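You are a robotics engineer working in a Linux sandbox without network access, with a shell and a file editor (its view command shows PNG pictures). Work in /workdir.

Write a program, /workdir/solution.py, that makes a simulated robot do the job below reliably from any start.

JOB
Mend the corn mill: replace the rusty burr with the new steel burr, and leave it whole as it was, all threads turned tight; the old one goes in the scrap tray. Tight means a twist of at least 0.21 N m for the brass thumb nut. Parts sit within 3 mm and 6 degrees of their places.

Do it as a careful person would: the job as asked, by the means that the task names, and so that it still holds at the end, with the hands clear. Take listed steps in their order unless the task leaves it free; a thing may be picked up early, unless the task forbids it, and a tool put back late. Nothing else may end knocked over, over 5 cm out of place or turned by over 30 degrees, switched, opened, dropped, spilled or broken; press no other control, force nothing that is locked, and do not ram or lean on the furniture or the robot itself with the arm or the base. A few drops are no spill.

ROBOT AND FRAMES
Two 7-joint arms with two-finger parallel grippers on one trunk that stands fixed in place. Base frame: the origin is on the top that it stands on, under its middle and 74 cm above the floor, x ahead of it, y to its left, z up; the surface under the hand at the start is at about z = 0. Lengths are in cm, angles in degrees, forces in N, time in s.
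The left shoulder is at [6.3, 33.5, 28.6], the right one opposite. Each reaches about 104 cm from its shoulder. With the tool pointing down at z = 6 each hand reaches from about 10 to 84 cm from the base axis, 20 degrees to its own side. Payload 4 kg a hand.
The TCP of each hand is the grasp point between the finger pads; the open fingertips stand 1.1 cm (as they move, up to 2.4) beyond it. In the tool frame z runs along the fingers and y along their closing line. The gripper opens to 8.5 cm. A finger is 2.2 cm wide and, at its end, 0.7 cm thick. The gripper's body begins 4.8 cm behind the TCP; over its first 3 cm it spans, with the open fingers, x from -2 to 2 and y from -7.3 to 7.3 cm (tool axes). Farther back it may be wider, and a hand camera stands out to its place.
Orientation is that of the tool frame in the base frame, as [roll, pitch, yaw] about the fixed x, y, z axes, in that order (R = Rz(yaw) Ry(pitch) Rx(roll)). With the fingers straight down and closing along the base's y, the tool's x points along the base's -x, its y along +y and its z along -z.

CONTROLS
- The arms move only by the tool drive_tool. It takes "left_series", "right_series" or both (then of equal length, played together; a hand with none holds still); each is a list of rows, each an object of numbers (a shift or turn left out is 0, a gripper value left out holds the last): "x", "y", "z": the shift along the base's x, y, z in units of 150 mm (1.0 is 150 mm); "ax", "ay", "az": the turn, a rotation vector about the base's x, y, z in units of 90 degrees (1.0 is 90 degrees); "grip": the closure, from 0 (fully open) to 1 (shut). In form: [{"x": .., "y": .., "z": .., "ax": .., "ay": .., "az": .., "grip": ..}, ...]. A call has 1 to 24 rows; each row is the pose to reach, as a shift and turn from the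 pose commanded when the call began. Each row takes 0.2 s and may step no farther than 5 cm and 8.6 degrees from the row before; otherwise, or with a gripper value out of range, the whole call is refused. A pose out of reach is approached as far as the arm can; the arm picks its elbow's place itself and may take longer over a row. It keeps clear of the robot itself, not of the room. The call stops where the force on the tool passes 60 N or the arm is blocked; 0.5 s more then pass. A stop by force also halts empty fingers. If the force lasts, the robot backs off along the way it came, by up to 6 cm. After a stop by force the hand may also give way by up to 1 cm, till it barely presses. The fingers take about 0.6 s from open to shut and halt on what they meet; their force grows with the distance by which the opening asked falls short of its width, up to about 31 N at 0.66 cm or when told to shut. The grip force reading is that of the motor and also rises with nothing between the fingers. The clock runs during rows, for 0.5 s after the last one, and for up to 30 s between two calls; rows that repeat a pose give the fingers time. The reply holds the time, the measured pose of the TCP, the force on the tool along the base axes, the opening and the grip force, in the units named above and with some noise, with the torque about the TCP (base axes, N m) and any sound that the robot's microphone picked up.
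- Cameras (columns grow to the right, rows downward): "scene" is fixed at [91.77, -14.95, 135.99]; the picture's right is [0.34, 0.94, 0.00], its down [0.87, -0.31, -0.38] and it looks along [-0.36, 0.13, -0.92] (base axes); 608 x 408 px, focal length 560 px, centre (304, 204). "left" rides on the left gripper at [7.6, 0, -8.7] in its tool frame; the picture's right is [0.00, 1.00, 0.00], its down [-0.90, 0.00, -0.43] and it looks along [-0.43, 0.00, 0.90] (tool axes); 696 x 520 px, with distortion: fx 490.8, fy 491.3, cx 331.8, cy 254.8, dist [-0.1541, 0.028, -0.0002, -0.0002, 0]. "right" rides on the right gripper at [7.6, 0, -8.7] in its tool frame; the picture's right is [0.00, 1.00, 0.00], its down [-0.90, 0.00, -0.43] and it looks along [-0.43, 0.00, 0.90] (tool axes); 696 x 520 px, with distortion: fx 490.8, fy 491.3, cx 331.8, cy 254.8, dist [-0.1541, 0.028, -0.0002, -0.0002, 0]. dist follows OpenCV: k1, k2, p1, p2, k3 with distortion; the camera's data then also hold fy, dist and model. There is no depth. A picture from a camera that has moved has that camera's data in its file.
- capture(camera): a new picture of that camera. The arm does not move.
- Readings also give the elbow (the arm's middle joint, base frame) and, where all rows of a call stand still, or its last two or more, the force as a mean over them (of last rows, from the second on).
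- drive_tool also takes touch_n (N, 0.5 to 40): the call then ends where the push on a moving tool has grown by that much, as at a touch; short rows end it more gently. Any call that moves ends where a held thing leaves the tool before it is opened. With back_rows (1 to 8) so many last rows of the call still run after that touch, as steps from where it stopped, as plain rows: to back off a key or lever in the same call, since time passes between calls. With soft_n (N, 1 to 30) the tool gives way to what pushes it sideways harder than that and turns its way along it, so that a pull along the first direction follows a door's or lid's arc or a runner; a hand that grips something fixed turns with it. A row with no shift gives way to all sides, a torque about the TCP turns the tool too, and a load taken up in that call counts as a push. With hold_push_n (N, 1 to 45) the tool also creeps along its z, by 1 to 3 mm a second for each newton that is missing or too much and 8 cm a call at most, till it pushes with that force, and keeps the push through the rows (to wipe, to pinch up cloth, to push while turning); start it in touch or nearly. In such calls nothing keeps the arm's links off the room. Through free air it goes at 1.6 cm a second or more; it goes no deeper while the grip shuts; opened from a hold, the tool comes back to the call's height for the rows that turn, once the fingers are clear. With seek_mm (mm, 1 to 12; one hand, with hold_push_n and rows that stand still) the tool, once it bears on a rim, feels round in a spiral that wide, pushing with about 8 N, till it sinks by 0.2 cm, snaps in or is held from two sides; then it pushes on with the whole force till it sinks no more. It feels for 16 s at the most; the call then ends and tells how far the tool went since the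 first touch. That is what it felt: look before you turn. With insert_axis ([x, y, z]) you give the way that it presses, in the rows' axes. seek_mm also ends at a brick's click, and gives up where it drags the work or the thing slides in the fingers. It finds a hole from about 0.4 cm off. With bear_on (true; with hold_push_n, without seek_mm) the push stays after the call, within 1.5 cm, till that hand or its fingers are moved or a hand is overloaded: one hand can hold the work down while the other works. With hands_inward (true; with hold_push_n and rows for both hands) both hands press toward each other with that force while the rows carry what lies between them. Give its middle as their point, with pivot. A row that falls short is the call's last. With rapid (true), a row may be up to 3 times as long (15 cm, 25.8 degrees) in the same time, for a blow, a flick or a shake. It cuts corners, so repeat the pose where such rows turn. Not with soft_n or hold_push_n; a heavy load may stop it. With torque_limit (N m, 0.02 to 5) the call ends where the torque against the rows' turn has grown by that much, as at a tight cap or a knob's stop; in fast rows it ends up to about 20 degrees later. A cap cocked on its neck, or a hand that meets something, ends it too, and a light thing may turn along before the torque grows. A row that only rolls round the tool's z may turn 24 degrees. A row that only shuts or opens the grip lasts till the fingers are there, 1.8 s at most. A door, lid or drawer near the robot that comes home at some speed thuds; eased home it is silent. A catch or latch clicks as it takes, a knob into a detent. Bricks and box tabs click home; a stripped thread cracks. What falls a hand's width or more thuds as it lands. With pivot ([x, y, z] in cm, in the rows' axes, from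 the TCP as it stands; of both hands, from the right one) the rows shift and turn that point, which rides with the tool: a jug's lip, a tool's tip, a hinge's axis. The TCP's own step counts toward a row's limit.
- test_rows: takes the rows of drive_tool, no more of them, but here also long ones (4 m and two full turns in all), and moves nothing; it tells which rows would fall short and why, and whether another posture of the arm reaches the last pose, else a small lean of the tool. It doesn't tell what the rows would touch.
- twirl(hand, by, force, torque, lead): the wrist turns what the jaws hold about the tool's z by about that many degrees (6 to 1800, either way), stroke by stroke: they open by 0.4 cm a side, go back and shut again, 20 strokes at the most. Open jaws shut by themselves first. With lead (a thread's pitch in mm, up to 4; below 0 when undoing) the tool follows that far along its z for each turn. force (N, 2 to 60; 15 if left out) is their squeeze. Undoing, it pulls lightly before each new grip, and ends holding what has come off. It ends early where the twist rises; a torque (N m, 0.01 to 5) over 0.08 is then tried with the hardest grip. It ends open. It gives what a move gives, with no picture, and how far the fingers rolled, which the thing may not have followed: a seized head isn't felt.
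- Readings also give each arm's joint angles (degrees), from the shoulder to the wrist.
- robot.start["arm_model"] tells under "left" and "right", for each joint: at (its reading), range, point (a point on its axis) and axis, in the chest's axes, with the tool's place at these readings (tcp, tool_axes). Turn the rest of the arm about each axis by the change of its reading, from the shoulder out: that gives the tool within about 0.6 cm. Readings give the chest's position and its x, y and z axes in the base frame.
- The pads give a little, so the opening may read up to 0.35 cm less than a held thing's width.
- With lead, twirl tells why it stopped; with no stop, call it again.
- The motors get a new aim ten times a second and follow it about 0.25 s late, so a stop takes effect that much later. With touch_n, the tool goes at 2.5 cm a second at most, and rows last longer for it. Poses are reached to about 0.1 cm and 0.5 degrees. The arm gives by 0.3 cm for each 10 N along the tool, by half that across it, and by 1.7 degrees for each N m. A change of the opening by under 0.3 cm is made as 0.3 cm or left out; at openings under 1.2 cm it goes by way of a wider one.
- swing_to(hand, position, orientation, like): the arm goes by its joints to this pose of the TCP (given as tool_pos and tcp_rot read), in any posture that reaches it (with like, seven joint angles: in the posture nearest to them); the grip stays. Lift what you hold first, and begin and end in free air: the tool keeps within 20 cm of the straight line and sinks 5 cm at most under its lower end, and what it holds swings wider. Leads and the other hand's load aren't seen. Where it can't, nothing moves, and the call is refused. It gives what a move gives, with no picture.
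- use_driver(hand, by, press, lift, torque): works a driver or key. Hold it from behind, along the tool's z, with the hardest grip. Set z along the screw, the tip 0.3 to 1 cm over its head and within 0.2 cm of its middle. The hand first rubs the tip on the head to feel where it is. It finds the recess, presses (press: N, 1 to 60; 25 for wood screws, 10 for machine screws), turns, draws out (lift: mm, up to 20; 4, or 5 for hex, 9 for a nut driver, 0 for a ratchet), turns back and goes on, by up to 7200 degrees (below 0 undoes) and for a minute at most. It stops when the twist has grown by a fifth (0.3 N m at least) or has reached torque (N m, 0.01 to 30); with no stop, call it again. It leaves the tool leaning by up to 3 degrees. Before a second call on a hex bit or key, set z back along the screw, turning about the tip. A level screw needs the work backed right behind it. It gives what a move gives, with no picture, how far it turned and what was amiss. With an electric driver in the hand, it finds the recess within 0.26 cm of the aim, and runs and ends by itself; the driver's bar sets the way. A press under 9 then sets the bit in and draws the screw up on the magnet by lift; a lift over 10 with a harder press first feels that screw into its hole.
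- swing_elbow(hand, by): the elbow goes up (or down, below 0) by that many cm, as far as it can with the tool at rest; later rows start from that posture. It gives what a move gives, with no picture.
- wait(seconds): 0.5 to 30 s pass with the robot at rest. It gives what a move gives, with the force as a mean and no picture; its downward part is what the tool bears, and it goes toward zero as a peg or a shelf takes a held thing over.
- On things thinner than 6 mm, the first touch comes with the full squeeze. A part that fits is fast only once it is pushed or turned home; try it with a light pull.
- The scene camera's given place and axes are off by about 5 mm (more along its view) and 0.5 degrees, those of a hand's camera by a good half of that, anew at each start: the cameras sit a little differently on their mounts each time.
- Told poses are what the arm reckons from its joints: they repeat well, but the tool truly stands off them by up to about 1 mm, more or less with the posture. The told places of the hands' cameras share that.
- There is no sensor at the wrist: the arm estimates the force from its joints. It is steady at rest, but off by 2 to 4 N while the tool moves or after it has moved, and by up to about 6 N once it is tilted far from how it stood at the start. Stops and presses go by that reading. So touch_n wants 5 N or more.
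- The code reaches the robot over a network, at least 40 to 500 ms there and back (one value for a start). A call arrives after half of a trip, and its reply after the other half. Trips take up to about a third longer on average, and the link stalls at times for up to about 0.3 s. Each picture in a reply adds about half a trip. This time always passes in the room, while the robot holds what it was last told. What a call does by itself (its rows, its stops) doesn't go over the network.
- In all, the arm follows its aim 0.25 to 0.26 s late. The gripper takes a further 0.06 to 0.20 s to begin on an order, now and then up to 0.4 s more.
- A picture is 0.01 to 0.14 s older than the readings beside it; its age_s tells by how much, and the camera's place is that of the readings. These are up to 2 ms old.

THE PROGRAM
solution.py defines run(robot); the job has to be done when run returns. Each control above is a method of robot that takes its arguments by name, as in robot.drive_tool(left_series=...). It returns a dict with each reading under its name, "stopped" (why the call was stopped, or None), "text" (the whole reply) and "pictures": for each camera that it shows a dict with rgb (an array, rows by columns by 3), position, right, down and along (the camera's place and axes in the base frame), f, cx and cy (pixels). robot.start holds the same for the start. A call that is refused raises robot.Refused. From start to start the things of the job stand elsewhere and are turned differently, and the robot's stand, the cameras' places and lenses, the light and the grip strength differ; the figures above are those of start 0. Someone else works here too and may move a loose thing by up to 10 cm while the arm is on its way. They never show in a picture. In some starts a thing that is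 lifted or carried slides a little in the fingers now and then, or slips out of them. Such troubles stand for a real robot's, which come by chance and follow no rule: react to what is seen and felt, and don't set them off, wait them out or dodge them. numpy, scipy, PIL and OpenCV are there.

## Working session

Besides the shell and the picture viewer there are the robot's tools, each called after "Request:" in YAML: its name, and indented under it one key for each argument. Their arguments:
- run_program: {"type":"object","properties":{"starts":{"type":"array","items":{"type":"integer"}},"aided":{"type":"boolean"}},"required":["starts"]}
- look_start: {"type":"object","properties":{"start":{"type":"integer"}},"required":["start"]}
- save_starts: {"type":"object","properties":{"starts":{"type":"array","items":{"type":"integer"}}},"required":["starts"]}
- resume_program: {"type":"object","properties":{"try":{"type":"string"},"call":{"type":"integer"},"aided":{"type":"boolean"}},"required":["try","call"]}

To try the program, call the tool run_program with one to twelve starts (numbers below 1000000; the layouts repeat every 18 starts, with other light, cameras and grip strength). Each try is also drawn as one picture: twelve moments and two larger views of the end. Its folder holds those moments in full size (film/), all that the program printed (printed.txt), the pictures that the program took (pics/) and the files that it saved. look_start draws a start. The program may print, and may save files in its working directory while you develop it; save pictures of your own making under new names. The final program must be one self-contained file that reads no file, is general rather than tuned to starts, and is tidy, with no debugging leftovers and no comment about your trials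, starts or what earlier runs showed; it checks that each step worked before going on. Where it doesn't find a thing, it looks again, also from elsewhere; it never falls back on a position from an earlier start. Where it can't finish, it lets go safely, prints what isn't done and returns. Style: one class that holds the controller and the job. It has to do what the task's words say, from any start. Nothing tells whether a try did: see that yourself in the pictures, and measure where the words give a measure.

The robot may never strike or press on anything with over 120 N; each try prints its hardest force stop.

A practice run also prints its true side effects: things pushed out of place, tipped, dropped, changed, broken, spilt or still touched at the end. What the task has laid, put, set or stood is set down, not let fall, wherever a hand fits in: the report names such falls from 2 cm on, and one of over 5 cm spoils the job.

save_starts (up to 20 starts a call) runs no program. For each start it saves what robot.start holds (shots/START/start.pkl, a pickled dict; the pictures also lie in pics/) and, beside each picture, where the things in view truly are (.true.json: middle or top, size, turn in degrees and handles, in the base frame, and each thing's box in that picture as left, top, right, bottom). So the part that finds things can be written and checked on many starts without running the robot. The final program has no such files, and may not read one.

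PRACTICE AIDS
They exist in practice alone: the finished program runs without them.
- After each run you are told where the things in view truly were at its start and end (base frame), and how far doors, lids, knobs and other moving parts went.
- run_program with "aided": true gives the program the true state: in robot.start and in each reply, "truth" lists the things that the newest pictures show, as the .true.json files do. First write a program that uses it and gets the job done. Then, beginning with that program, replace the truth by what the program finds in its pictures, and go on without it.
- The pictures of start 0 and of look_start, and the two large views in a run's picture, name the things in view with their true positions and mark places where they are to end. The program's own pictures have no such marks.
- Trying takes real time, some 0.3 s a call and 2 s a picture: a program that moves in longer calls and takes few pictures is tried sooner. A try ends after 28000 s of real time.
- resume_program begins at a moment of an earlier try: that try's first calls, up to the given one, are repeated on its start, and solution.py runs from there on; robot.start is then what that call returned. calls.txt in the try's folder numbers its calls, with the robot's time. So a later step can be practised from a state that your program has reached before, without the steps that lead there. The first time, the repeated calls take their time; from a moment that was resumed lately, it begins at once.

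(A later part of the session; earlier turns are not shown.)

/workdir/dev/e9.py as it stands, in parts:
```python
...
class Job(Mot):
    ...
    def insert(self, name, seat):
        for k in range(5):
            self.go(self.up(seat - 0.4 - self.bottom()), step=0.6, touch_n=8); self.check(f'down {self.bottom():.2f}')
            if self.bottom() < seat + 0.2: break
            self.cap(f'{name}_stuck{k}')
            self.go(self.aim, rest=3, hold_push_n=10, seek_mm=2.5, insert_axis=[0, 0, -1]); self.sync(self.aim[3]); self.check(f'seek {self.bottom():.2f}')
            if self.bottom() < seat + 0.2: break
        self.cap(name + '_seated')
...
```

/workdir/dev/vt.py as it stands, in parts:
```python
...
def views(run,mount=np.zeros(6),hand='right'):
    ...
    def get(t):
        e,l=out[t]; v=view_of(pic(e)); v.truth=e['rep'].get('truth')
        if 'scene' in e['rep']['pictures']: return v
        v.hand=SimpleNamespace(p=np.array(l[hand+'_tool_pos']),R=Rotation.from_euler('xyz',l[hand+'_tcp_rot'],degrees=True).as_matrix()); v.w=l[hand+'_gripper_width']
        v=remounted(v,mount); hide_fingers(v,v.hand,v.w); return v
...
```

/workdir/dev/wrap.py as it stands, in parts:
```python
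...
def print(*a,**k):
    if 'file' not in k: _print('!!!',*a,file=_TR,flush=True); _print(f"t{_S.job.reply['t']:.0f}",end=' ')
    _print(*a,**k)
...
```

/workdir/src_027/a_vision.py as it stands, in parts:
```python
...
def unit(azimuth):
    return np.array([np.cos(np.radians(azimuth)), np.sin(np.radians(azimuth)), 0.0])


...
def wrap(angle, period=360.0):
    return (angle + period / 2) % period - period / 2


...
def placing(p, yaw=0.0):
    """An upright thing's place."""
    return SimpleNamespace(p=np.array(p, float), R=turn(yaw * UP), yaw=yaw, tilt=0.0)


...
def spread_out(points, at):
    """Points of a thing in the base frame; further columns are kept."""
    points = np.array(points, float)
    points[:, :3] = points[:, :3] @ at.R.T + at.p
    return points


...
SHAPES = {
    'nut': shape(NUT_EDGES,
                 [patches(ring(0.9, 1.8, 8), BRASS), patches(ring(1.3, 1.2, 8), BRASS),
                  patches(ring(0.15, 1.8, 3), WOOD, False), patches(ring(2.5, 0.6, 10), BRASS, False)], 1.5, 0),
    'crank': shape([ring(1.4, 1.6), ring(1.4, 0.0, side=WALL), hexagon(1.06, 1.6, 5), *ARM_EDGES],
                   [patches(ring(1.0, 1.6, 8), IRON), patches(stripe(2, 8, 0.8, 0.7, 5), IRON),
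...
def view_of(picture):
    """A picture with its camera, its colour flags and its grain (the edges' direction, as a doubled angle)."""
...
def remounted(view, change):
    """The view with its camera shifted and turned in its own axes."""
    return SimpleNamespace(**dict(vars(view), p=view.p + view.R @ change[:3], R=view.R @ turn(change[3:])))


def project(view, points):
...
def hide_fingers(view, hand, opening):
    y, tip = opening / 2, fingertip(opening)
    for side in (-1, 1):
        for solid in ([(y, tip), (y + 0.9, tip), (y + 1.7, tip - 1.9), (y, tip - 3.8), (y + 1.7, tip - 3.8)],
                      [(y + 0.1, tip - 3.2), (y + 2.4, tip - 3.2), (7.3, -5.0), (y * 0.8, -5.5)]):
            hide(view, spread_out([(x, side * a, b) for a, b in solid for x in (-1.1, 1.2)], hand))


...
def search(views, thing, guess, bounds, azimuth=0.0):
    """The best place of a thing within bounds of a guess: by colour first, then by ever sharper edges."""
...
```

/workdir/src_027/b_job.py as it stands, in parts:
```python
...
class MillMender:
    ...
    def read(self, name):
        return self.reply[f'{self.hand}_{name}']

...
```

Request:
run_program:
  starts: [136,139,142,144,200,147,148,134,141,131,133,143]
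  aided: true

```text
start 136: the program ran to its end; ended at 503 s after 283 calls; force stops 0; side effects: none; picture: runs/027_start136/film.png
truly, at the start (base frame, cm): steel burr middle [26.2, -12.5, 1.1], turned -32.0 degrees; mill hopper middle [17.0, -17.0, 10.0], turned 90.0 degrees; mill crank middle [17.0, -12.1, 16.7], turned 90.0 degrees; brass thumb nut middle [17.0, -17.0, 16.5], turned 90.0 degrees; rusty burr middle [17.0, -17.0, 7.3], turned 90.0 degrees
truly, at the end (base frame, cm): steel burr middle [17.0, -17.0, 7.3], turned -30.0 degrees; mill hopper middle [17.0, -17.0, 10.0], turned 90.0 degrees; mill crank middle [17.2, -12.1, 16.7], turned 88.0 degrees; brass thumb nut middle [17.0, -17.0, 16.5], turned -129.0 degrees; rusty burr middle [14.7, 9.8, 1.5], turned 80.0 degrees; scrap top [14.6, 9.8, 0.4], turned -79.0 degrees; scrap tray middle [14.6, 9.8, 1.3], turned -79.0 degrees
t503 The mill is mended.
t503 cpu 35

start 139: the program ran to its end; ended at 495 s after 280 calls; force stops 0; side effects: none; picture: runs/027_start139/film.png
truly, at the start (base frame, cm): steel burr middle [21.0, -2.7, 1.1], turned 166.0 degrees; mill hopper middle [17.0, -17.0, 10.0], turned 90.0 degrees; mill crank middle [17.0, -12.1, 16.7], turned 90.0 degrees; brass thumb nut middle [17.0, -17.0, 16.5], turned 90.0 degrees; rusty burr middle [17.0, -17.0, 7.3], turned 90.0 degrees; scrap top [16.3, 15.7, 0.4], turned 77.0 degrees
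truly, at the end (base frame, cm): steel burr middle [17.0, -17.0, 7.3], turned 150.0 degrees; mill hopper middle [17.0, -17.0, 10.0], turned 90.0 degrees; mill crank middle [17.1, -12.1, 16.7], turned 88.0 degrees; brass thumb nut middle [17.0, -17.0, 16.5], turned 67.0 degrees; rusty burr middle [16.4, 15.6, 1.5], turned 50.0 degrees; scrap top [16.3, 15.7, 0.4], turned 77.0 degrees; scrap tray middle [16.3, 15.7, 1.3], turned 77.0 degrees
t232 Trouble: the steel burr is not where it was
t494 The mill is mended.
t494 cpu 34

start 142: the program ran to its end; ended at 496 s after 274 calls; force stops 0; side effects: none; picture: runs/027_start142/film.png
truly, at the start (base frame, cm): steel burr middle [24.5, 6.1, 1.1], turned 136.0 degrees; mill hopper middle [17.0, -7.0, 10.0], turned 90.0 degrees; mill crank middle [17.0, -2.1, 16.7], turned 90.0 degrees; brass thumb nut middle [17.0, -7.0, 16.5], turned 90.0 degrees; rusty burr middle [17.0, -7.0, 7.3], turned 90.0 degrees; scrap top [13.1, 18.6, 0.4], turned 91.0 degrees; scrap tray middle [13.1, 18.6, 1.3], turned 91.0 degrees
truly, at the end (base frame, cm): steel burr middle [17.0, -7.0, 7.3], turned 151.0 degrees; mill hopper middle [17.0, -7.1, 10.0], turned 90.0 degrees; mill crank middle [17.1, -2.1, 16.7], turned 89.0 degrees; brass thumb nut middle [17.0, -7.0, 16.5], turned -166.0 degrees; rusty burr middle [13.1, 18.5, 1.5], turned 50.0 degrees; scrap top [13.1, 18.6, 0.4], turned 91.0 degrees; scrap tray middle [13.1, 18.6, 1.3], turned 91.0 degrees
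t489 Trouble: the arm finds no way there
t496 The mill is mended.
t496 cpu 29

start 144: the program ran to its end; ended at 485 s after 275 calls; force stops 0; side effects: none; picture: runs/027_start144/film.png
truly, at the start (base frame, cm): steel burr middle [43.7, 14.8, 1.1], turned 132.0 degrees; mill hopper middle [42.4, -2.8, 10.0], turned 45.0 degrees; mill crank middle [45.9, 0.7, 16.7], turned 45.0 degrees; brass thumb nut middle [42.4, -2.8, 16.5], turned 45.0 degrees; rusty burr middle [42.4, -2.8, 7.3], turned 45.0 degrees; scrap top [62.1, 19.4, 0.4], turned 50.0 degrees; leaflet middle [21.2, 18.6, 13.3], turned 36.0 degrees; scrap tray middle [62.1, 19.4, 1.3], turned 50.0 degrees
truly, at the end (base frame, cm): steel burr middle [42.4, -2.8, 7.3], turned 105.0 degrees; mill hopper middle [42.4, -2.9, 10.0], turned 45.0 degrees; mill crank middle [46.0, 0.6, 16.7], turned 43.0 degrees; brass thumb nut middle [42.4, -2.8, 16.5], turned -96.0 degrees; rusty burr middle [62.0, 19.2, 1.5], turned 30.0 degrees; scrap top [62.1, 19.4, 0.4], turned 50.0 degrees; leaflet middle [21.2, 18.6, 13.3], turned 36.0 degrees
t485 The mill is mended.
t485 cpu 30

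start 200: the program ran to its end; ended at 555 s after 283 calls; force stops 0; side effects: none; picture: runs/027_start200/film.png
truly, at the start (base frame, cm): steel burr middle [40.7, 13.4, 1.1], turned -77.0 degrees; mill hopper middle [49.5, 4.2, 10.0], turned 45.0 degrees; mill crank middle [53.0, 7.7, 16.7], turned 45.0 degrees; brass thumb nut middle [49.5, 4.2, 16.5], turned 45.0 degrees; rusty burr middle [49.5, 4.2, 7.3], turned 45.0 degrees; scrap top [68.2, 19.8, 0.4], turned 69.0 degrees; leaflet middle [21.5, 17.8, 13.3], turned 41.0 degrees
truly, at the end (base frame, cm): steel burr middle [49.5, 4.3, 7.3], turned -75.0 degrees; mill hopper middle [49.5, 4.2, 10.0], turned 45.0 degrees; mill crank middle [53.0, 7.6, 16.7], turned 43.0 degrees; brass thumb nut middle [49.5, 4.2, 16.5], turned -110.0 degrees; rusty burr middle [68.1, 19.7, 1.5], turned -40.0 degrees; scrap top [68.2, 19.8, 0.4], turned 69.0 degrees; leaflet middle [21.5, 17.8, 13.3], turned 41.0 degrees
t554 The mill is mended.
t554 cpu 35

start 147: the program ran to its end; ended at 460 s after 268 calls; force stops 0; side effects: none; picture: runs/027_start147/film.png
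truly, at the start (base frame, cm): steel burr middle [55.3, 2.9, 1.1], turned -92.0 degrees; mill hopper middle [42.4, -2.8, 10.0], turned 45.0 degrees; mill crank middle [45.9, 0.7, 16.7], turned 45.0 degrees; brass thumb nut middle [42.4, -2.8, 16.5], turned 45.0 degrees; rusty burr middle [42.4, -2.8, 7.3], turned 45.0 degrees; scrap top [67.4, 15.9, 0.4], turned 83.0 degrees; leaflet middle [25.2, 15.7, 13.3], turned 50.0 degrees
truly, at the end (base frame, cm): steel burr middle [42.4, -2.8, 7.3], turned -75.0 degrees; mill hopper middle [42.5, -2.9, 10.0], turned 45.0 degrees; mill crank middle [46.0, 0.5, 16.7], turned 43.0 degrees; brass thumb nut middle [42.4, -2.8, 16.5], turned -87.0 degrees; rusty burr middle [67.3, 15.8, 1.5], turned 100.0 degrees; scrap top [67.4, 15.9, 0.4], turned 83.0 degrees; leaflet middle [25.2, 15.7, 13.3], turned 50.0 degrees
t460 The mill is mended.
t460 cpu 28

start 148: the program ran to its end; ended at 557 s after 269 calls; force stops 0; side effects: none; picture: runs/027_start148/film.png
truly, at the start (base frame, cm): steel burr middle [62.4, -12.4, 1.1], turned -3.0 degrees; mill hopper middle [53.0, -27.0, 10.0], turned 0.0 degrees; mill crank middle [57.9, -27.0, 16.7], turned 0.0 degrees; brass thumb nut middle [53.0, -27.0, 16.5], turned 0.0 degrees; rusty burr middle [53.0, -27.0, 7.3], turned 0.0 degrees; scrap top [77.7, -30.2, 0.4], turned 0.0 degrees
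truly, at the end (base frame, cm): steel burr middle [53.0, -27.0, 7.3], turned 0.0 degrees; mill hopper middle [53.0, -27.1, 10.0], turned 0.0 degrees; mill crank middle [57.9, -27.2, 16.7], turned -2.0 degrees; brass thumb nut middle [53.0, -27.0, 16.5], turned 107.0 degrees; rusty burr middle [77.6, -30.0, 1.5], turned 20.0 degrees; scrap top [77.7, -30.2, 0.4], turned 0.0 degrees; leaflet middle [54.1, 15.4, 13.3], turned 12.0 degrees
t556 The mill is mended.
t556 cpu 30

start 134: the program ran to its end; ended at 470 s after 262 calls; force stops 0; side effects: none; picture: runs/027_start134/film.png
truly, at the start (base frame, cm): steel burr middle [54.2, -12.4, 1.1], turned -76.0 degrees; mill hopper middle [53.0, -27.0, 10.0], turned 0.0 degrees; mill crank middle [57.9, -27.0, 16.7], turned 0.0 degrees; brass thumb nut middle [53.0, -27.0, 16.5], turned 0.0 degrees; rusty burr middle [53.0, -27.0, 7.3], turned 0.0 degrees; scrap top [79.0, -22.1, 0.4], turned 10.0 degrees; leaflet middle [55.1, 6.2, 13.3], turned -6.0 degrees
truly, at the end (base frame, cm): steel burr middle [53.0, -27.0, 7.3], turned -121.0 degrees; mill hopper middle [53.0, -27.0, 10.0], turned 0.0 degrees; mill crank middle [57.9, -27.2, 16.7], turned -2.0 degrees; brass thumb nut middle [53.0, -27.0, 16.5], turned -167.0 degrees; rusty burr middle [78.8, -22.1, 1.5], turned -30.0 degrees; scrap top [79.0, -22.1, 0.4], turned 10.0 degrees; leaflet middle [55.1, 6.2, 13.3], turned -6.0 degrees
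t470 The mill is mended.
t470 cpu 29

start 141: the program ran to its end; ended at 440 s after 266 calls; force stops 0; side effects: none; picture: runs/027_start141/film.png
truly, at the start (base frame, cm): steel burr middle [58.4, -11.1, 1.1], turned 154.0 degrees; mill hopper middle [53.0, -27.0, 10.0], turned 0.0 degrees; mill crank middle [57.9, -27.0, 16.7], turned 0.0 degrees; brass thumb nut middle [53.0, -27.0, 16.5], turned 0.0 degrees; rusty burr middle [53.0, -27.0, 7.3], turned 0.0 degrees; scrap top [78.3, -21.5, 0.4], turned -19.0 degrees
truly, at the end (base frame, cm): steel burr middle [53.0, -27.0, 7.3], turned 120.0 degrees; mill hopper middle [53.0, -27.0, 10.0], turned 0.0 degrees; mill crank middle [57.9, -27.1, 16.7], turned -1.0 degrees; brass thumb nut middle [53.0, -27.0, 16.5], turned 170.0 degrees; rusty burr middle [78.1, -21.4, 1.5], turned 30.0 degrees; scrap top [78.3, -21.5, 0.4], turned -19.0 degrees; leaflet middle [61.4, 10.9, 13.3], turned 7.0 degrees
t440 The mill is mended.
t440 cpu 29

start 131: the program ran to its end; ended at 470 s after 264 calls; force stops 0; side effects: none; picture: runs/027_start131/film.png
truly, at the start (base frame, cm): steel burr middle [53.5, -35.9, 1.1], turned -42.0 degrees; mill hopper middle [43.0, -27.0, 10.0], turned 0.0 degrees; mill crank middle [47.9, -27.0, 16.7], turned 0.0 degrees; brass thumb nut middle [43.0, -27.0, 16.5], turned 0.0 degrees; rusty burr middle [43.0, -27.0, 7.3], turned 0.0 degrees; scrap top [72.1, -18.8, 0.4], turned -19.0 degrees; leaflet middle [53.5, 5.4, 13.3], turned -12.0 degrees
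truly, at the end (base frame, cm): steel burr middle [43.0, -27.0, 7.3], turned -60.0 degrees; mill hopper middle [42.9, -27.0, 10.0], turned 0.0 degrees; mill crank middle [47.9, -27.2, 16.7], turned -2.0 degrees; brass thumb nut middle [43.0, -27.0, 16.5], turned -163.0 degrees; rusty burr middle [71.9, -18.9, 1.5], turned -10.0 degrees; scrap top [72.1, -18.8, 0.4], turned -19.0 degrees; leaflet middle [53.5, 5.4, 13.3], turned -12.0 degrees
t469 The mill is mended.
t469 cpu 29

start 133: the program ran to its end; ended at 432 s after 267 calls; force stops 0; side effects: none; picture: runs/027_start133/film.png
truly, at the start (base frame, cm): steel burr middle [58.7, -28.4, 1.1], turned -14.0 degrees; mill hopper middle [43.0, -27.0, 10.0], turned 0.0 degrees; mill crank middle [47.9, -27.0, 16.7], turned 0.0 degrees; brass thumb nut middle [43.0, -27.0, 16.5], turned 0.0 degrees; rusty burr middle [43.0, -27.0, 7.3], turned 0.0 degrees; scrap top [74.9, -29.9, 0.4], turned -37.0 degrees; leaflet middle [53.1, 7.0, 13.3], turned -14.0 degrees
truly, at the end (base frame, cm): steel burr middle [43.0, -27.0, 7.3], turned 0.0 degrees; mill hopper middle [43.0, -27.0, 10.0], turned 0.0 degrees; mill crank middle [47.9, -27.1, 16.7], turned -2.0 degrees; brass thumb nut middle [43.0, -27.0, 16.5], turned -162.0 degrees; rusty burr middle [74.8, -30.0, 1.5], turned -20.0 degrees; scrap top [74.9, -29.9, 0.4], turned -37.0 degrees; leaflet middle [53.1, 7.0, 13.3], turned -14.0 degrees
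t251 Trouble: the crank has moved
t432 The mill is mended.
t432 cpu 29

start 143: the program ran to its end; ended at 442 s after 272 calls; force stops 0; side effects: none; picture: runs/027_start143/film.png
truly, at the start (base frame, cm): steel burr middle [67.4, -26.2, 1.1], turned -135.0 degrees; mill hopper middle [53.0, -27.0, 10.0], turned 0.0 degrees; mill crank middle [57.9, -27.0, 16.7], turned 0.0 degrees; brass thumb nut middle [53.0, -27.0, 16.5], turned 0.0 degrees; rusty burr middle [53.0, -27.0, 7.3], turned 0.0 degrees; scrap top [82.4, -17.3, 0.4], turned -20.0 degrees; leaflet middle [43.8, 6.7, 13.3], turned 7.0 degrees
truly, at the end (base frame, cm): steel burr middle [53.0, -27.0, 7.3], turned -120.0 degrees; mill hopper middle [53.0, -27.0, 10.0], turned 0.0 degrees; mill crank middle [57.9, -27.2, 16.7], turned -2.0 degrees; brass thumb nut middle [53.0, -27.0, 16.5], turned 36.0 degrees; rusty burr middle [82.3, -17.2, 1.5], turned 50.0 degrees; scrap top [82.4, -17.3, 0.4], turned -20.0 degrees; leaflet middle [43.8, 6.7, 13.3], turned 7.0 degrees
t442 The mill is mended.
t442 cpu 29
```

```bash
cd /workdir; for s in 136 139 142 144 200 147 148 134 141 131 133 143; do f=runs/027_start$s/trace.txt; echo "$s: $(grep SPOT $f | sed 's/ *SPOT //' | tr '\n' ';') pinches $(grep -c 'pinch_as_it_lies.pinch' $f) regroups $(grep -c 'swing_to' $f) waits $(grep -c ' wait ' $f) elbow $(grep -c 'swing_elbow' $f) minelbow $(grep -o ' e[0-9][0-9] ' $f | sort | head -1)"; done; f=runs/027_start139/trace.txt; n=$(grep -n "not where" $f | head -1 | cut -d: -f1); sed -n "$((n-6)),$((n+16))p" $f | cut -c1-190; grep "fit leaflet" runs/027_start{136,139,142}/trace.txt | cut -c1-150; python - <<'EOF'
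import re,glob
for f in sorted(glob.glob('/workdir/runs/027_*/trace.txt')):
    for l in open(f):
        m=re.search(r'\] F(\S+) (\S+) (\S+) ',l)
        if m and 'travel' in l and sum(float(x)**2 for x in m.groups())**.5>8: print(f[-14:-10],l[:150])
EOF
```

```text
136: nut -2 -14 0 90;hopper 26 -2 0 90;crank -8 -20 0 0;steel burr 26 -30 0 90; pinches 1 regroups 1 waits 0 elbow 0 minelbow  e47 
139: nut -0 -14 0 90;hopper 26 -32 0 90;crank -8 -10 0 -60; pinches 0 regroups 1 waits 0 elbow 0 minelbow  e43 
142: nut -0 -14 0 90;hopper 24 -24 0 90;crank -8 -16 0 -30; pinches 0 regroups 2 waits 0 elbow 0 minelbow  e49 
144: nut 35 8 0 45;hopper 23 -6 0 45;crank 33 -12 0 -75; pinches 0 regroups 1 waits 0 elbow 1 minelbow  e38 
200: nut 33 5 0 45;hopper 33 -7 0 45;crank 45 19 0 -15;steel burr 45 -11 0 45; pinches 1 regroups 1 waits 0 elbow 1 minelbow  e40 
147: nut 45 14 0 45;hopper 27 -12 0 45;crank 55 12 0 135; pinches 0 regroups 1 waits 0 elbow 1 minelbow  e37 
148: nut 48 -14 0 0;hopper 36 -20 0 0;crank 54 -10 0 90; pinches 0 regroups 1 waits 0 elbow 0 minelbow  e47 
134: nut 44 -14 0 0;hopper 36 -22 0 0;crank 62 -14 0 -60; pinches 0 regroups 1 waits 0 elbow 1 minelbow  e38 
141: nut 48 -14 0 0;hopper 36 -20 0 0;crank 38 -8 0 120; pinches 0 regroups 1 waits 0 elbow 0 minelbow  e46 
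131: nut 46 -14 0 0;hopper 32 -12 0 0;crank 54 -14 0 -60; pinches 0 regroups 1 waits 0 elbow 0 minelbow  e38 
133: nut 46 -14 0 0;hopper 34 -10 0 0;crank 52 -10 0 -60; pinches 0 regroups 1 waits 0 elbow 0 minelbow  e38 
143: nut 56 -14 0 0;hopper 38 -14 0 0;crank 66 -16 0 90; pinches 0 regroups 1 waits 0 elbow 0 minelbow  e46 
116 PIC install.take.reach_for.confirm:steel_burr
      fit steel burr [20.88 -2.67 0.00] yaw 105.4 tilt 0.0 e0.94 c1.00 ERR -0.12 0.03 0.00 yaw -0.6 true tilt 0
117 t232 install.take.reach_for.move:steel_burr  [21.22 -2.43 5.51 | -145 33.1 0.1] F0 -1 1 Mz0.05 w6.55 J4 60 -60 117 30 32 71 e50  
118 PIC install.take.reach_for.confirm:steel_burr
      fit steel burr [20.88 -2.67 0.00] yaw 105.4 tilt 0.0 e0.00 c0.00 NO ERR -3.72 -8.37 0.00 yaw 6.4 true tilt 0
      fit steel burr [11.30 -9.90 0.70] yaw 118.0 tilt 0.0 e0.13 c0.08 NO ERR -13.30 -15.60 0.70 yaw 19.0 true tilt 0
!!! Trouble: the steel burr is not where it was
119 t234 recover.move  [21.31 -2.44 12.63 | -145 32.8 0.2] F0 1 0 Mz0.18 w6.55 J-1 53 -69 115 24 41 70 e54  
120 t236 install.seated.where.look_down_on.travel.move:steel_burr  [21.28 -0.13 28.97 | -98 4.8 0.1] F1 0 -0 Mz0.05 w8.47 J13 14 -61 102 11 67 21 e70  
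121 PIC install.seated.where.look_down_on:steel_burr
      fit steel burr [24.51 5.77 0.00] yaw -21.1 tilt 0.0 e0.93 c1.00 ERR -0.09 0.07 0.00 yaw -0.1 true tilt 0
122 t241 install.seated.where.glimpse.look_down_on.travel.move:steel_burr  [24.45 7.33 18.47 | -87 5.2 0.0] F1 -0 2 Mz0.06 w8.47 J5 15 -54 122 13 45 19 e69  
123 PIC install.seated.where.glimpse.look_down_on:steel_burr
      fit steel burr [24.49 5.80 0.00] yaw -21.1 tilt 0.0 e0.99 c1.00 ERR -0.11 0.10 0.00 yaw -0.1 true tilt 0
124 t246 install.take.reach_for.travel.move:steel_burr  [24.94 5.84 10.03 | -171 33.2 -0.1] F0 0 -0 Mz0.23 w7.55 J-5 63 -71 107 31 64 95 e48  
125 PIC install.take.reach_for.confirm:steel_burr
      fit steel burr [24.48 5.77 0.00] yaw 98.9 tilt 0.0 e0.97 c1.00 ERR -0.12 0.07 0.00 yaw -0.1 true tilt 0
126 t248 install.take.reach_for.move:steel_burr  [24.93 5.82 5.54 | -171 32.8 0.0] F-0 -0 0 Mz0.14 w6.55 J-4 67 -67 108 35 59 95 e46  
127 PIC install.take.reach_for.confirm:steel_burr
      fit steel burr [24.49 5.77 0.00] yaw 98.9 tilt 0.0 e0.95 c1.00 ERR -0.11 0.07 0.00 yaw -0.1 true tilt 0
128 t250 install.take.reach_for.move:steel_burr  [24.94 5.82 5.11 | -171 32.8 0.0] F-0 -1 1 Mz0.13 w6.55 J-3 67 -66 108 35 59 95 e45  
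129 t252 install.take.reach_for.move:steel_burr  [24.94 5.84 3.08 | -171 32.8 0.0] F0 0 1 Mz0.15 w6.55 J-3 69 -64 108 37 57 95 e44  
130 t254 install.take.pinch.jaws:steel_burr  [24.96 5.82 3.07 | -171 32.8 0.1] F-0 1 1 Mz0.29 w5.51 J-3 69 -64 108 37 57 95 e44  
runs/027_start136/trace.txt:      fit leaflet [-14.79 -10.69 0.00] yaw 79.9 tilt 0.0 e0.69 c0.67
runs/027_start136/trace.txt:      fit leaflet [-11.25 1.35 0.00] yaw -98.1 tilt 0.0 e0.49 c0.11 NO ERR 1.04 10.63 0.00 yaw -178.1 true tilt 0.0
runs/027_start136/trace.txt:      fit leaflet [-13.12 -9.38 0.00] yaw 79.8 tilt 0.0 e0.66 c0.67 ERR -0.82 -0.10 0.00 yaw -0.2 true tilt 0.0
runs/027_start139/trace.txt:      fit leaflet [-14.13 -9.13 0.00] yaw 76.5 tilt 0.0 e0.56 c0.46
runs/027_start139/trace.txt:      fit leaflet [-13.38 -8.82 0.00] yaw -74.6 tilt 0.0 e0.53 c0.09 NO ERR -5.74 19.44 0.00 yaw -178.6 true tilt 0.0
runs/027_start139/trace.txt:      fit leaflet [-14.12 -10.35 0.00] yaw 76.5 tilt 0.0 e0.55 c0.46 ERR -6.48 17.92 0.00 yaw -27.5 true tilt 0.0
runs/027_start142/trace.txt:      fit leaflet [-15.85 -0.14 0.00] yaw 95.7 tilt 0.0 e0.69 c0.69
runs/027_start142/trace.txt:      fit leaflet [46.61 -15.60 0.00] yaw 90.2 tilt 0.0 e0.42 c0.10 NO ERR 60.31 -15.31 0.00 yaw -5.8 true tilt 0.0
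runs/027_start142/trace.txt:      fit leaflet [-14.92 -0.14 0.00] yaw 95.7 tilt 0.0 e0.69 c0.69 ERR -1.22 0.15 0.00 yaw -0.3 true tilt 0.0
```

View /workdir/runs/027_start136/film.png

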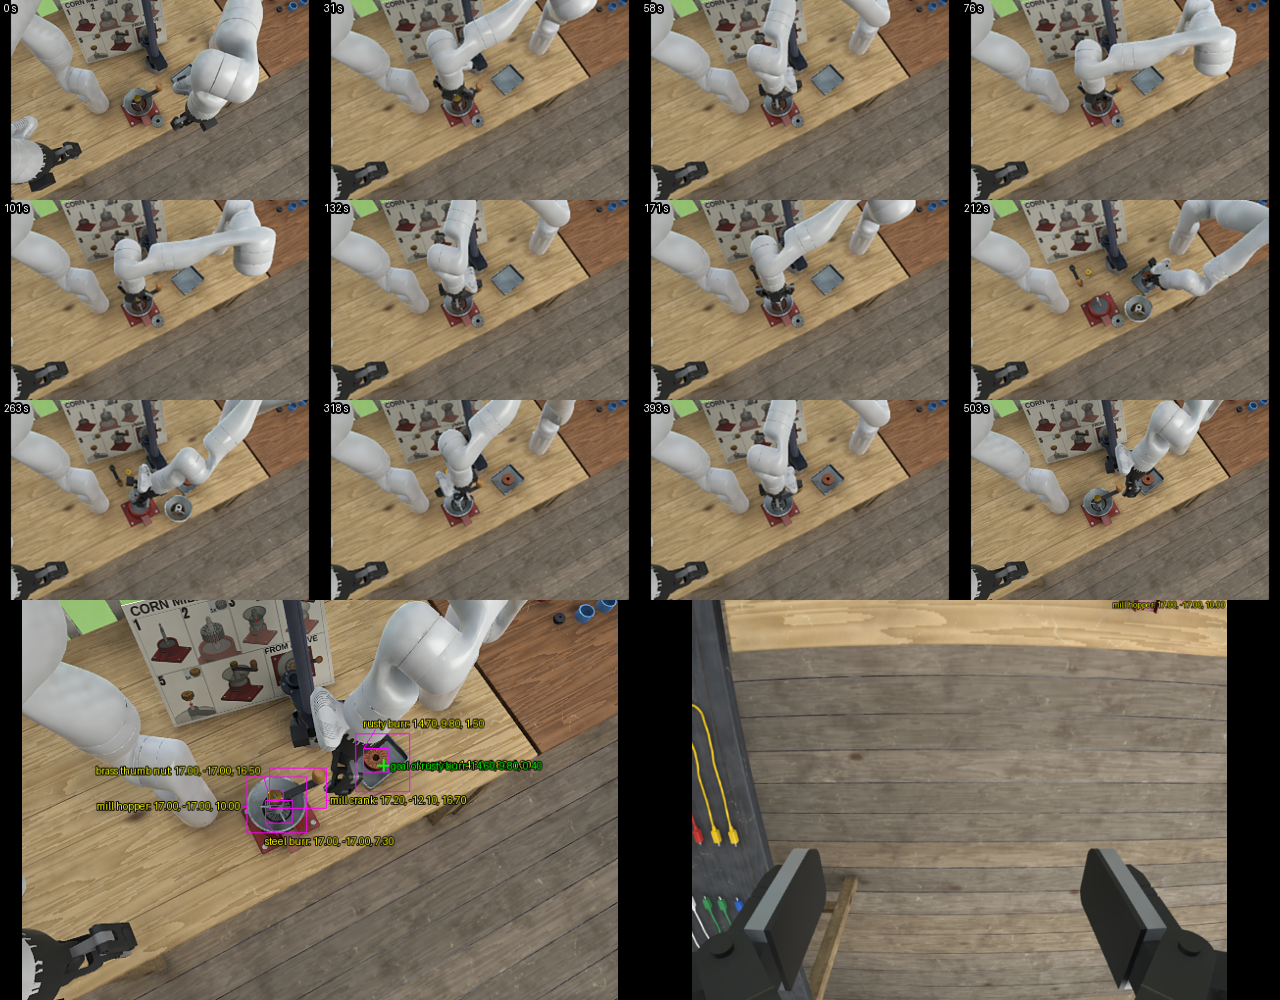

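```bash
cd /workdir && cat > dev/t_leaf.py <<'EOF'
import sys,pickle,numpy as np,cv2
G={}; exec(open('/workdir/src/a_vision.py').read()+open('/workdir/src/b_job.py').read(),G); globals().update({k:v for k,v in G.items() if k not in('__builtins__','run')})
def load(run,n=24):
    f=open(f'/workdir/runs/{run}/log.pkl','rb'); out=[]
    while len(out)<n: out.append(pickle.load(f))
    for r in out:
        for p in r['rep']['pictures'].values(): p['rgb']=cv2.imdecode(np.frombuffer(p['rgb'],np.uint8),1)
    return out
def truth(L):
    T=[t for r in L for t in r['rep'].get('truth') or [] if t['name']=='leaflet']
    return placing(np.array(T[0]['centre'])*[1,1,0]-9.65*unit(T[0]['yaw']+90),T[0]['yaw']) if T else None
def draw(pic,ats):
    v=view_of(pic); im=np.ascontiguousarray(pic['rgb'][...,::-1])
    for at,c in ats:
        if at:
            for u in project(v,spread_out(SHAPES['leaflet'].edges[:,:3],at)): cv2.circle(im,tuple(np.clip(u,-999,9999).astype(int).tolist()),2,c,-1)
    return cv2.resize(im,(464,346))
if __name__=='__main__':
    L=load(sys.argv[1]); t=truth(L); print(t.p,t.yaw)
    P=[L[0]['rep']['pictures']['scene']]+[p for r in L[1:] if r['name']=='capture' for p in r['rep']['pictures'].values()][:5]
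    ims=[draw(p,[(t,(0,255,0)),(placing((-14.13,-9.13,0),76.5),(255,0,255))]) for p in P]
    cv2.imwrite('/workdir/view/a.png',np.vstack([np.hstack(ims[:3]),np.hstack(ims[3:])]))
    for p in P:
        v=view_of(p); f=search([v],SHAPES['leaflet'],t,[1.5,1.5,0,0,0,4]); print(f.p.round(1),round(f.edges,2),round(f.colours,2))
EOF
python dev/t_leaf.py 027_start139
```

```text
[ -7.63664624 -28.26545371   0.        ] 104.0
[ -8.5 -27.6   0. ] 0.57 0.41
[ -8. -28.   0.] 0.43 0.41
[ -8.5 -28.5   0. ] 0.21 0.24
[ -8.3 -27.9   0. ] 0.28 0.21
[ -7.6 -28.3   0. ] 0.0 0.0
[ -7.6 -28.3   0. ] 0.0 0.0
```

View /workdir/view/a.png

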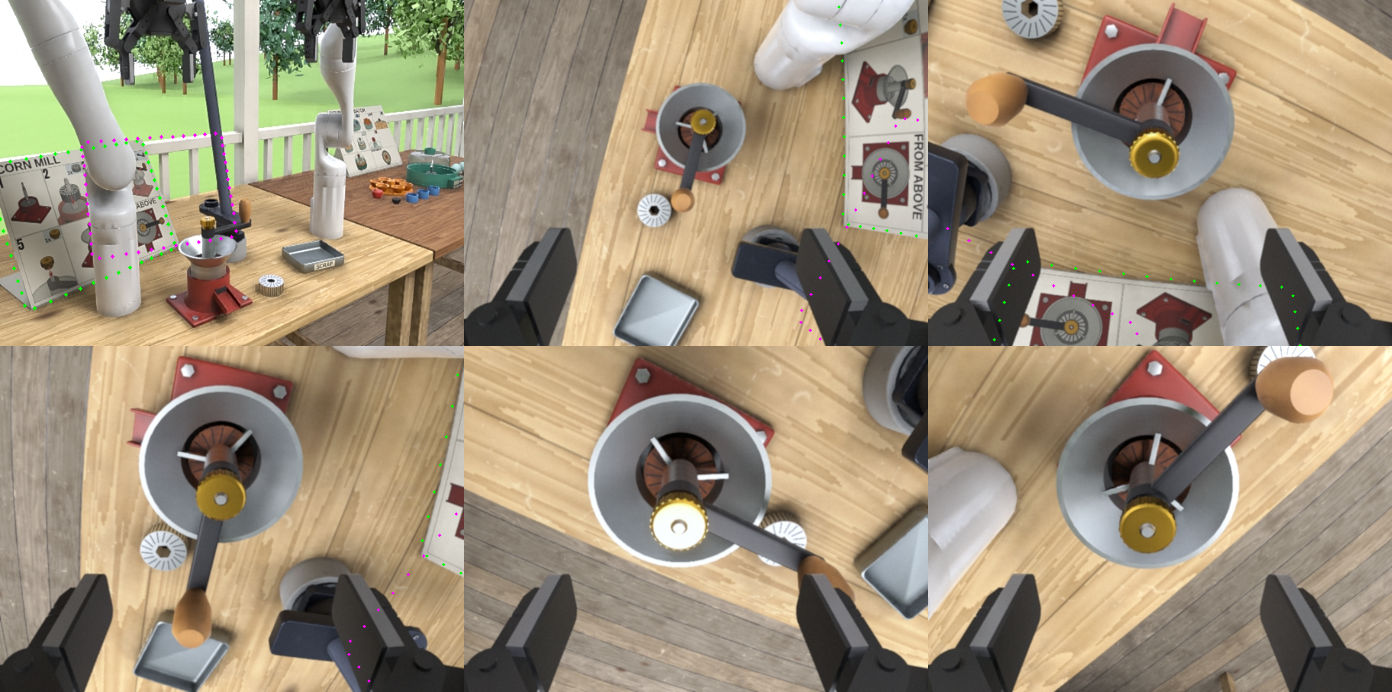

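```bash
cd /workdir && cat > dev/t_leaf2.py <<'EOF'
import sys,re,time; sys.path.insert(0,'/workdir/dev')
from t_leaf import *
for run in sys.argv[1:]:
    L=load(run,30); t=truth(L)
    if t is None: print(run,'no truth'); continue
    mount=L[-1]['mount']; views=[]; last=None
    for r in L[1:]:
        if 't' in r['rep']: last=r['rep']
        if r['name']=='capture' and r['tag'].startswith('measure_mill'):
            (h,p),=r['rep']['pictures'].items(); v=view_of(p)
            hide_fingers(v,SimpleNamespace(p=np.array(last[h+'_tool_pos']),R=Rotation.from_euler('xyz',last[h+'_tcp_rot'],degrees=True).as_matrix()),last[h+'_gripper_width']); views.append(remounted(v,mount))
    tr=open(f'/workdir/runs/{run}/trace.txt').read()
    M=[np.array(m.split(),float) for m in re.findall(r'fit mill \[(.*?)\]',tr)]; my=float(re.findall(r'fit mill .*? yaw (\S+)',tr)[2])
    fv=view_of(L[0]['rep']['pictures']['scene']); fv=remounted(fv,np.pad((M[2]-M[0])@fv.R,(0,3)))
    old=[x for x in re.findall(r'fit leaflet \[(.*?)\] yaw (\S+) tilt \S+ (e\S+ c\S+)( NO)?',tr) if not x[3]]
    o='none' if not old else f"{np.linalg.norm(np.array(old[-1][0].split(),float)-t.p):.1f} {wrap(float(old[-1][1])-t.yaw):.0f} {old[-1][2]}"
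    t0=time.time(); f=search([fv,*views],SHAPES['leaflet'],placing(M[2]*[1,1,0],my),[45,45,0,0,0,180])
    print(run,'old',o,'| joint',f"{np.linalg.norm(f.p-t.p):.1f} {wrap(f.yaw-t.yaw):.0f} e{f.edges:.2f} c{f.colours:.2f} {time.time()-t0:.1f}s",flush=True)
EOF
export OMP_NUM_THREADS=1; (python dev/t_leaf2.py $(cd runs; ls -d 027_* 026_*) > /tmp/l1.txt &  python dev/t_leaf2.py $(cd runs; ls -d 020_* 021_*) > /tmp/l2.txt; wait); cat /tmp/l1.txt /tmp/l2.txt
```

```text
026_start109 old 0.4 -2 e0.69 c0.77 | joint 0.3 -1 e0.71 c0.83 1.9s
026_start110 old 0.2 -0 e0.43 c0.47 | joint 0.5 -0 e0.50 c0.86 2.0s
026_start118 old 0.5 -1 e0.64 c0.80 | joint 0.5 0 e0.66 c0.71 2.2s
026_start120 old 0.2 0 e0.48 c0.43 | joint 0.4 -0 e0.73 c0.91 2.0s
026_start121 old none | joint 0.2 -0 e0.58 c0.66 2.0s
026_start124 old 0.1 -1 e0.69 c0.60 | joint 0.4 -1 e0.64 c0.71 1.9s
026_start125 old 0.4 -1 e0.66 c0.98 | joint 0.3 -1 e0.66 c0.93 1.9s
026_start128 old 0.2 -0 e0.45 c0.41 | joint 0.4 -1 e0.59 c0.91 2.0s
026_start129 old 0.3 -0 e0.55 c0.53 | joint 0.4 -1 e0.76 c0.94 2.0s
026_start146 old 0.4 1 e0.66 c0.83 | joint 0.2 1 e0.64 c0.87 1.9s
026_start164 old 0.1 0 e0.46 c0.45 | joint 0.4 -1 e0.57 c0.88 2.1s
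026_start182 old 0.1 0 e0.64 c0.76 | joint 0.3 -0 e0.66 c0.86 2.2s
027_start131 old 0.7 -0 e0.63 c0.96 | joint 0.4 0 e0.63 c0.94 2.0s
027_start133 old 0.2 -0 e0.44 c0.47 | joint 0.6 -0 e0.66 c0.88 1.9s
027_start134 old 0.4 0 e0.60 c0.86 | joint 0.3 -0 e0.66 c0.91 2.3s
027_start136 old 0.8 -0 e0.66 c0.67 | joint 0.4 -0 e0.57 c0.73 1.8s
027_start139 old 19.1 -28 e0.55 c0.46 | joint 0.6 -1 e0.51 c0.63 2.1s
027_start141 old 0.5 -1 e0.69 c0.97 | joint 0.5 -1 e0.69 c0.95 1.9s
027_start142 old 1.2 -0 e0.69 c0.69 | joint 0.4 -1 e0.56 c0.89 2.1s
027_start143 old 1.0 -2 e0.66 c0.87 | joint 0.5 -1 e0.61 c0.95 2.3s
027_start144 old 0.2 -0 e0.61 c0.79 | joint 0.2 -0 e0.62 c0.95 2.1s
027_start147 old 0.3 -0 e0.54 c0.53 | joint 0.3 -0 e0.71 c0.95 2.2s
027_start148 old 0.5 -1 e0.73 c0.89 | joint 0.6 -1 e0.66 c0.91 2.2s
027_start200 old 0.8 0 e0.48 c0.45 | joint 0.3 -0 e0.61 c0.94 2.1s
020_start76 old 0.1 0 e0.57 c0.88 | joint 0.8 1 e0.64 c0.78 2.1s
020_start77 old 0.2 -0 e0.79 c0.75 | joint 0.5 0 e0.62 c0.84 2.0s
020_start78 old 0.6 -1 e0.76 c0.98 | joint 0.5 -0 e0.69 c0.97 1.9s
020_start79 old 0.1 -0 e0.44 c0.47 | joint 0.4 -0 e0.68 c0.94 1.9s
020_start80 old 0.4 -0 e0.79 c0.77 | joint 0.4 -0 e0.74 c0.94 2.2s
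020_start81 old 0.1 0 e0.45 c0.43 | joint 0.5 0 e0.66 c0.90 2.0s
020_start82 old 0.5 0 e0.70 c0.74 | joint 0.6 -0 e0.67 c0.79 2.0s
020_start83 old 0.1 -0 e0.73 c0.94 | joint 0.3 -1 e0.68 c0.92 2.2s
020_start84 old 0.3 0 e0.48 c0.45 | joint 0.4 0 e0.67 c0.98 2.5s
020_start85 old 0.4 0 e0.62 c0.79 | joint 0.4 -0 e0.64 c0.92 2.3s
020_start86 old 0.5 0 e0.66 c0.83 | joint 0.6 -0 e0.62 c0.90 2.1s
020_start87 old 0.5 -0 e0.66 c0.75 | joint 0.5 -1 e0.67 c0.80 2.2s
021_start100 old 0.6 -1 e0.68 c0.75 | joint 0.3 1 e0.69 c0.72 1.9s
021_start103 old 0.3 3 e0.49 c0.45 | joint 0.6 -1 e0.52 c0.66 2.3s
021_start88 old 0.9 -2 e0.59 c0.84 | joint 0.7 -0 e0.58 c0.87 2.1s
021_start89 old 0.4 -0 e0.60 c0.88 | joint 0.4 -1 e0.62 c0.90 1.9s
021_start90 old 0.1 -0 e0.58 c0.47 | joint 0.4 -0 e0.49 c0.89 2.2s
021_start91 old 0.2 -0 e0.68 c0.81 | joint 0.5 -1 e0.63 c0.84 2.4s
021_start92 old 0.5 -2 e0.71 c0.77 | joint 0.3 -0 e0.57 c0.95 2.2s
021_start93 old 0.2 -0 e0.54 c0.53 | joint 0.3 -0 e0.69 c0.93 1.9s
021_start94 old 0.4 -0 e0.72 c0.93 | joint 0.6 -0 e0.66 c0.86 2.3s
021_start95 old 0.2 -0 e0.56 c0.84 | joint 0.3 -0 e0.59 c0.92 2.1s
021_start96 old 0.8 0 e0.80 c0.88 | joint 0.4 -0 e0.63 c0.89 2.2s
021_start97 old 0.2 -0 e0.44 c0.43 | joint 0.6 -0 e0.64 c0.82 1.9s
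```

```bash
cd /workdir && ls && ls dev src && grep -n "leaflet" src/*.py && wc -l src/*.py && cat dev/build.sh
```

```text
dev
pics
runs
shots
solution.py
src
src_011
src_013
src_014_pre
src_019
src_020
src_024
src_025
src_027
start0
view
dev:
base.py
build.sh
cal.pkl
cal2.pkl
cast.pkl
crop.py
dims.pkl
dims.py
dims2.py
dims3.py
dry.py
e1.py
e2.py
e3.py
e4.py
e5.py
e6.py
e8.py
e9.py
fit0.py
log.py
mont.py
mot.py
pics.py
proxy.py
q1.py
q2.py
q3.py
q4.py
q5.py
q6.py
q7.py
q8.py
start1.pkl
t_blob.py
t_cast.py
t_cast2.py
t_cast3.py
t_cradle.py
t_end.py
t_fall.py
t_glare.py
t_h.py
t_hand.py
t_k.py
t_lab.py
t_leaf.py
t_leaf2.py
t_leaf3.py
t_leaf3.sh
t_lies.py
t_lies2.py
t_mount.py
t_pinch.py
t_px.py
t_re.py
t_scene.py
t_slips.py
t_spots.py
t_survey.py
tags.py
tr.sh
vis.py
vt.py
wrap.py
x_drop.py
x_fall.py
x_mix.py
x_nut.py
x_regroup.py
x_torque.py

src:
a_vision.py
b_job.py
src/a_vision.py:98:def on_leaflet(edges):
src/a_vision.py:99:    """Edges drawn flat round the leaflet's middle, tipped up as that leans."""
src/a_vision.py:129:DRAWINGS = [(-14.8, 3.4), (-2.5, -10.5), (-2.5, -9.3), (5.2, 2), (15.2, 2), (11.4, -12.2)]      # the leaflet's red ones
src/a_vision.py:153:    'leaflet': shape([on_leaflet(oblong(21, 14.85, 0, 0))],
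src/a_vision.py:154:                     [patches(on_leaflet(oblong(20, 13.9, 0, 0)[::2]), PAPER | STEEL | BRASS),
src/a_vision.py:155:                      patches(on_leaflet(oblong(19, 12.5, 0, 0)[::4]), PAPER | STEEL | BRASS | IRON | RED),
src/a_vision.py:156:                      patches(on_leaflet(oblong(22.5, 16.4, 0, 0)[::3]), WOOD),
src/a_vision.py:157:                      *(patches(on_leaflet(shifted(ring(0.9, 0, 5), *xy)), PAPER | STEEL | WOOD, False)
src/b_job.py:27:    'leaflet': [(x, y + 1.5, min(26.5, 2 * y + 4), 1.8)
src/b_job.py:853:        """Find the mill and the leaflet, and choose the arm that reaches the one without passing over the other."""
src/b_job.py:857:            if 'mill' in self.at and (self.sight('leaflet', view, self.at['mill'], 45) or further_look):
src/b_job.py:865:            blocked = 'leaflet' in self.at and beside(arm, spread_out(POSTS['leaflet'], self.at['leaflet'])).min() < 3
src/b_job.py:896:        for name in ('tray', 'steel burr', 'leaflet'):
  504 src/a_vision.py
 1090 src/b_job.py
 1594 total
#!/bin/sh
cd /workdir
if [ "$1" = final ]; then cat src/a_vision.py src/b_job.py > solution.py; else shift; cat src/a_vision.py src/b_job.py dev/wrap.py "$@" > solution.py; fi
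python -m py_compile solution.py && rm -rf __pycache__
```

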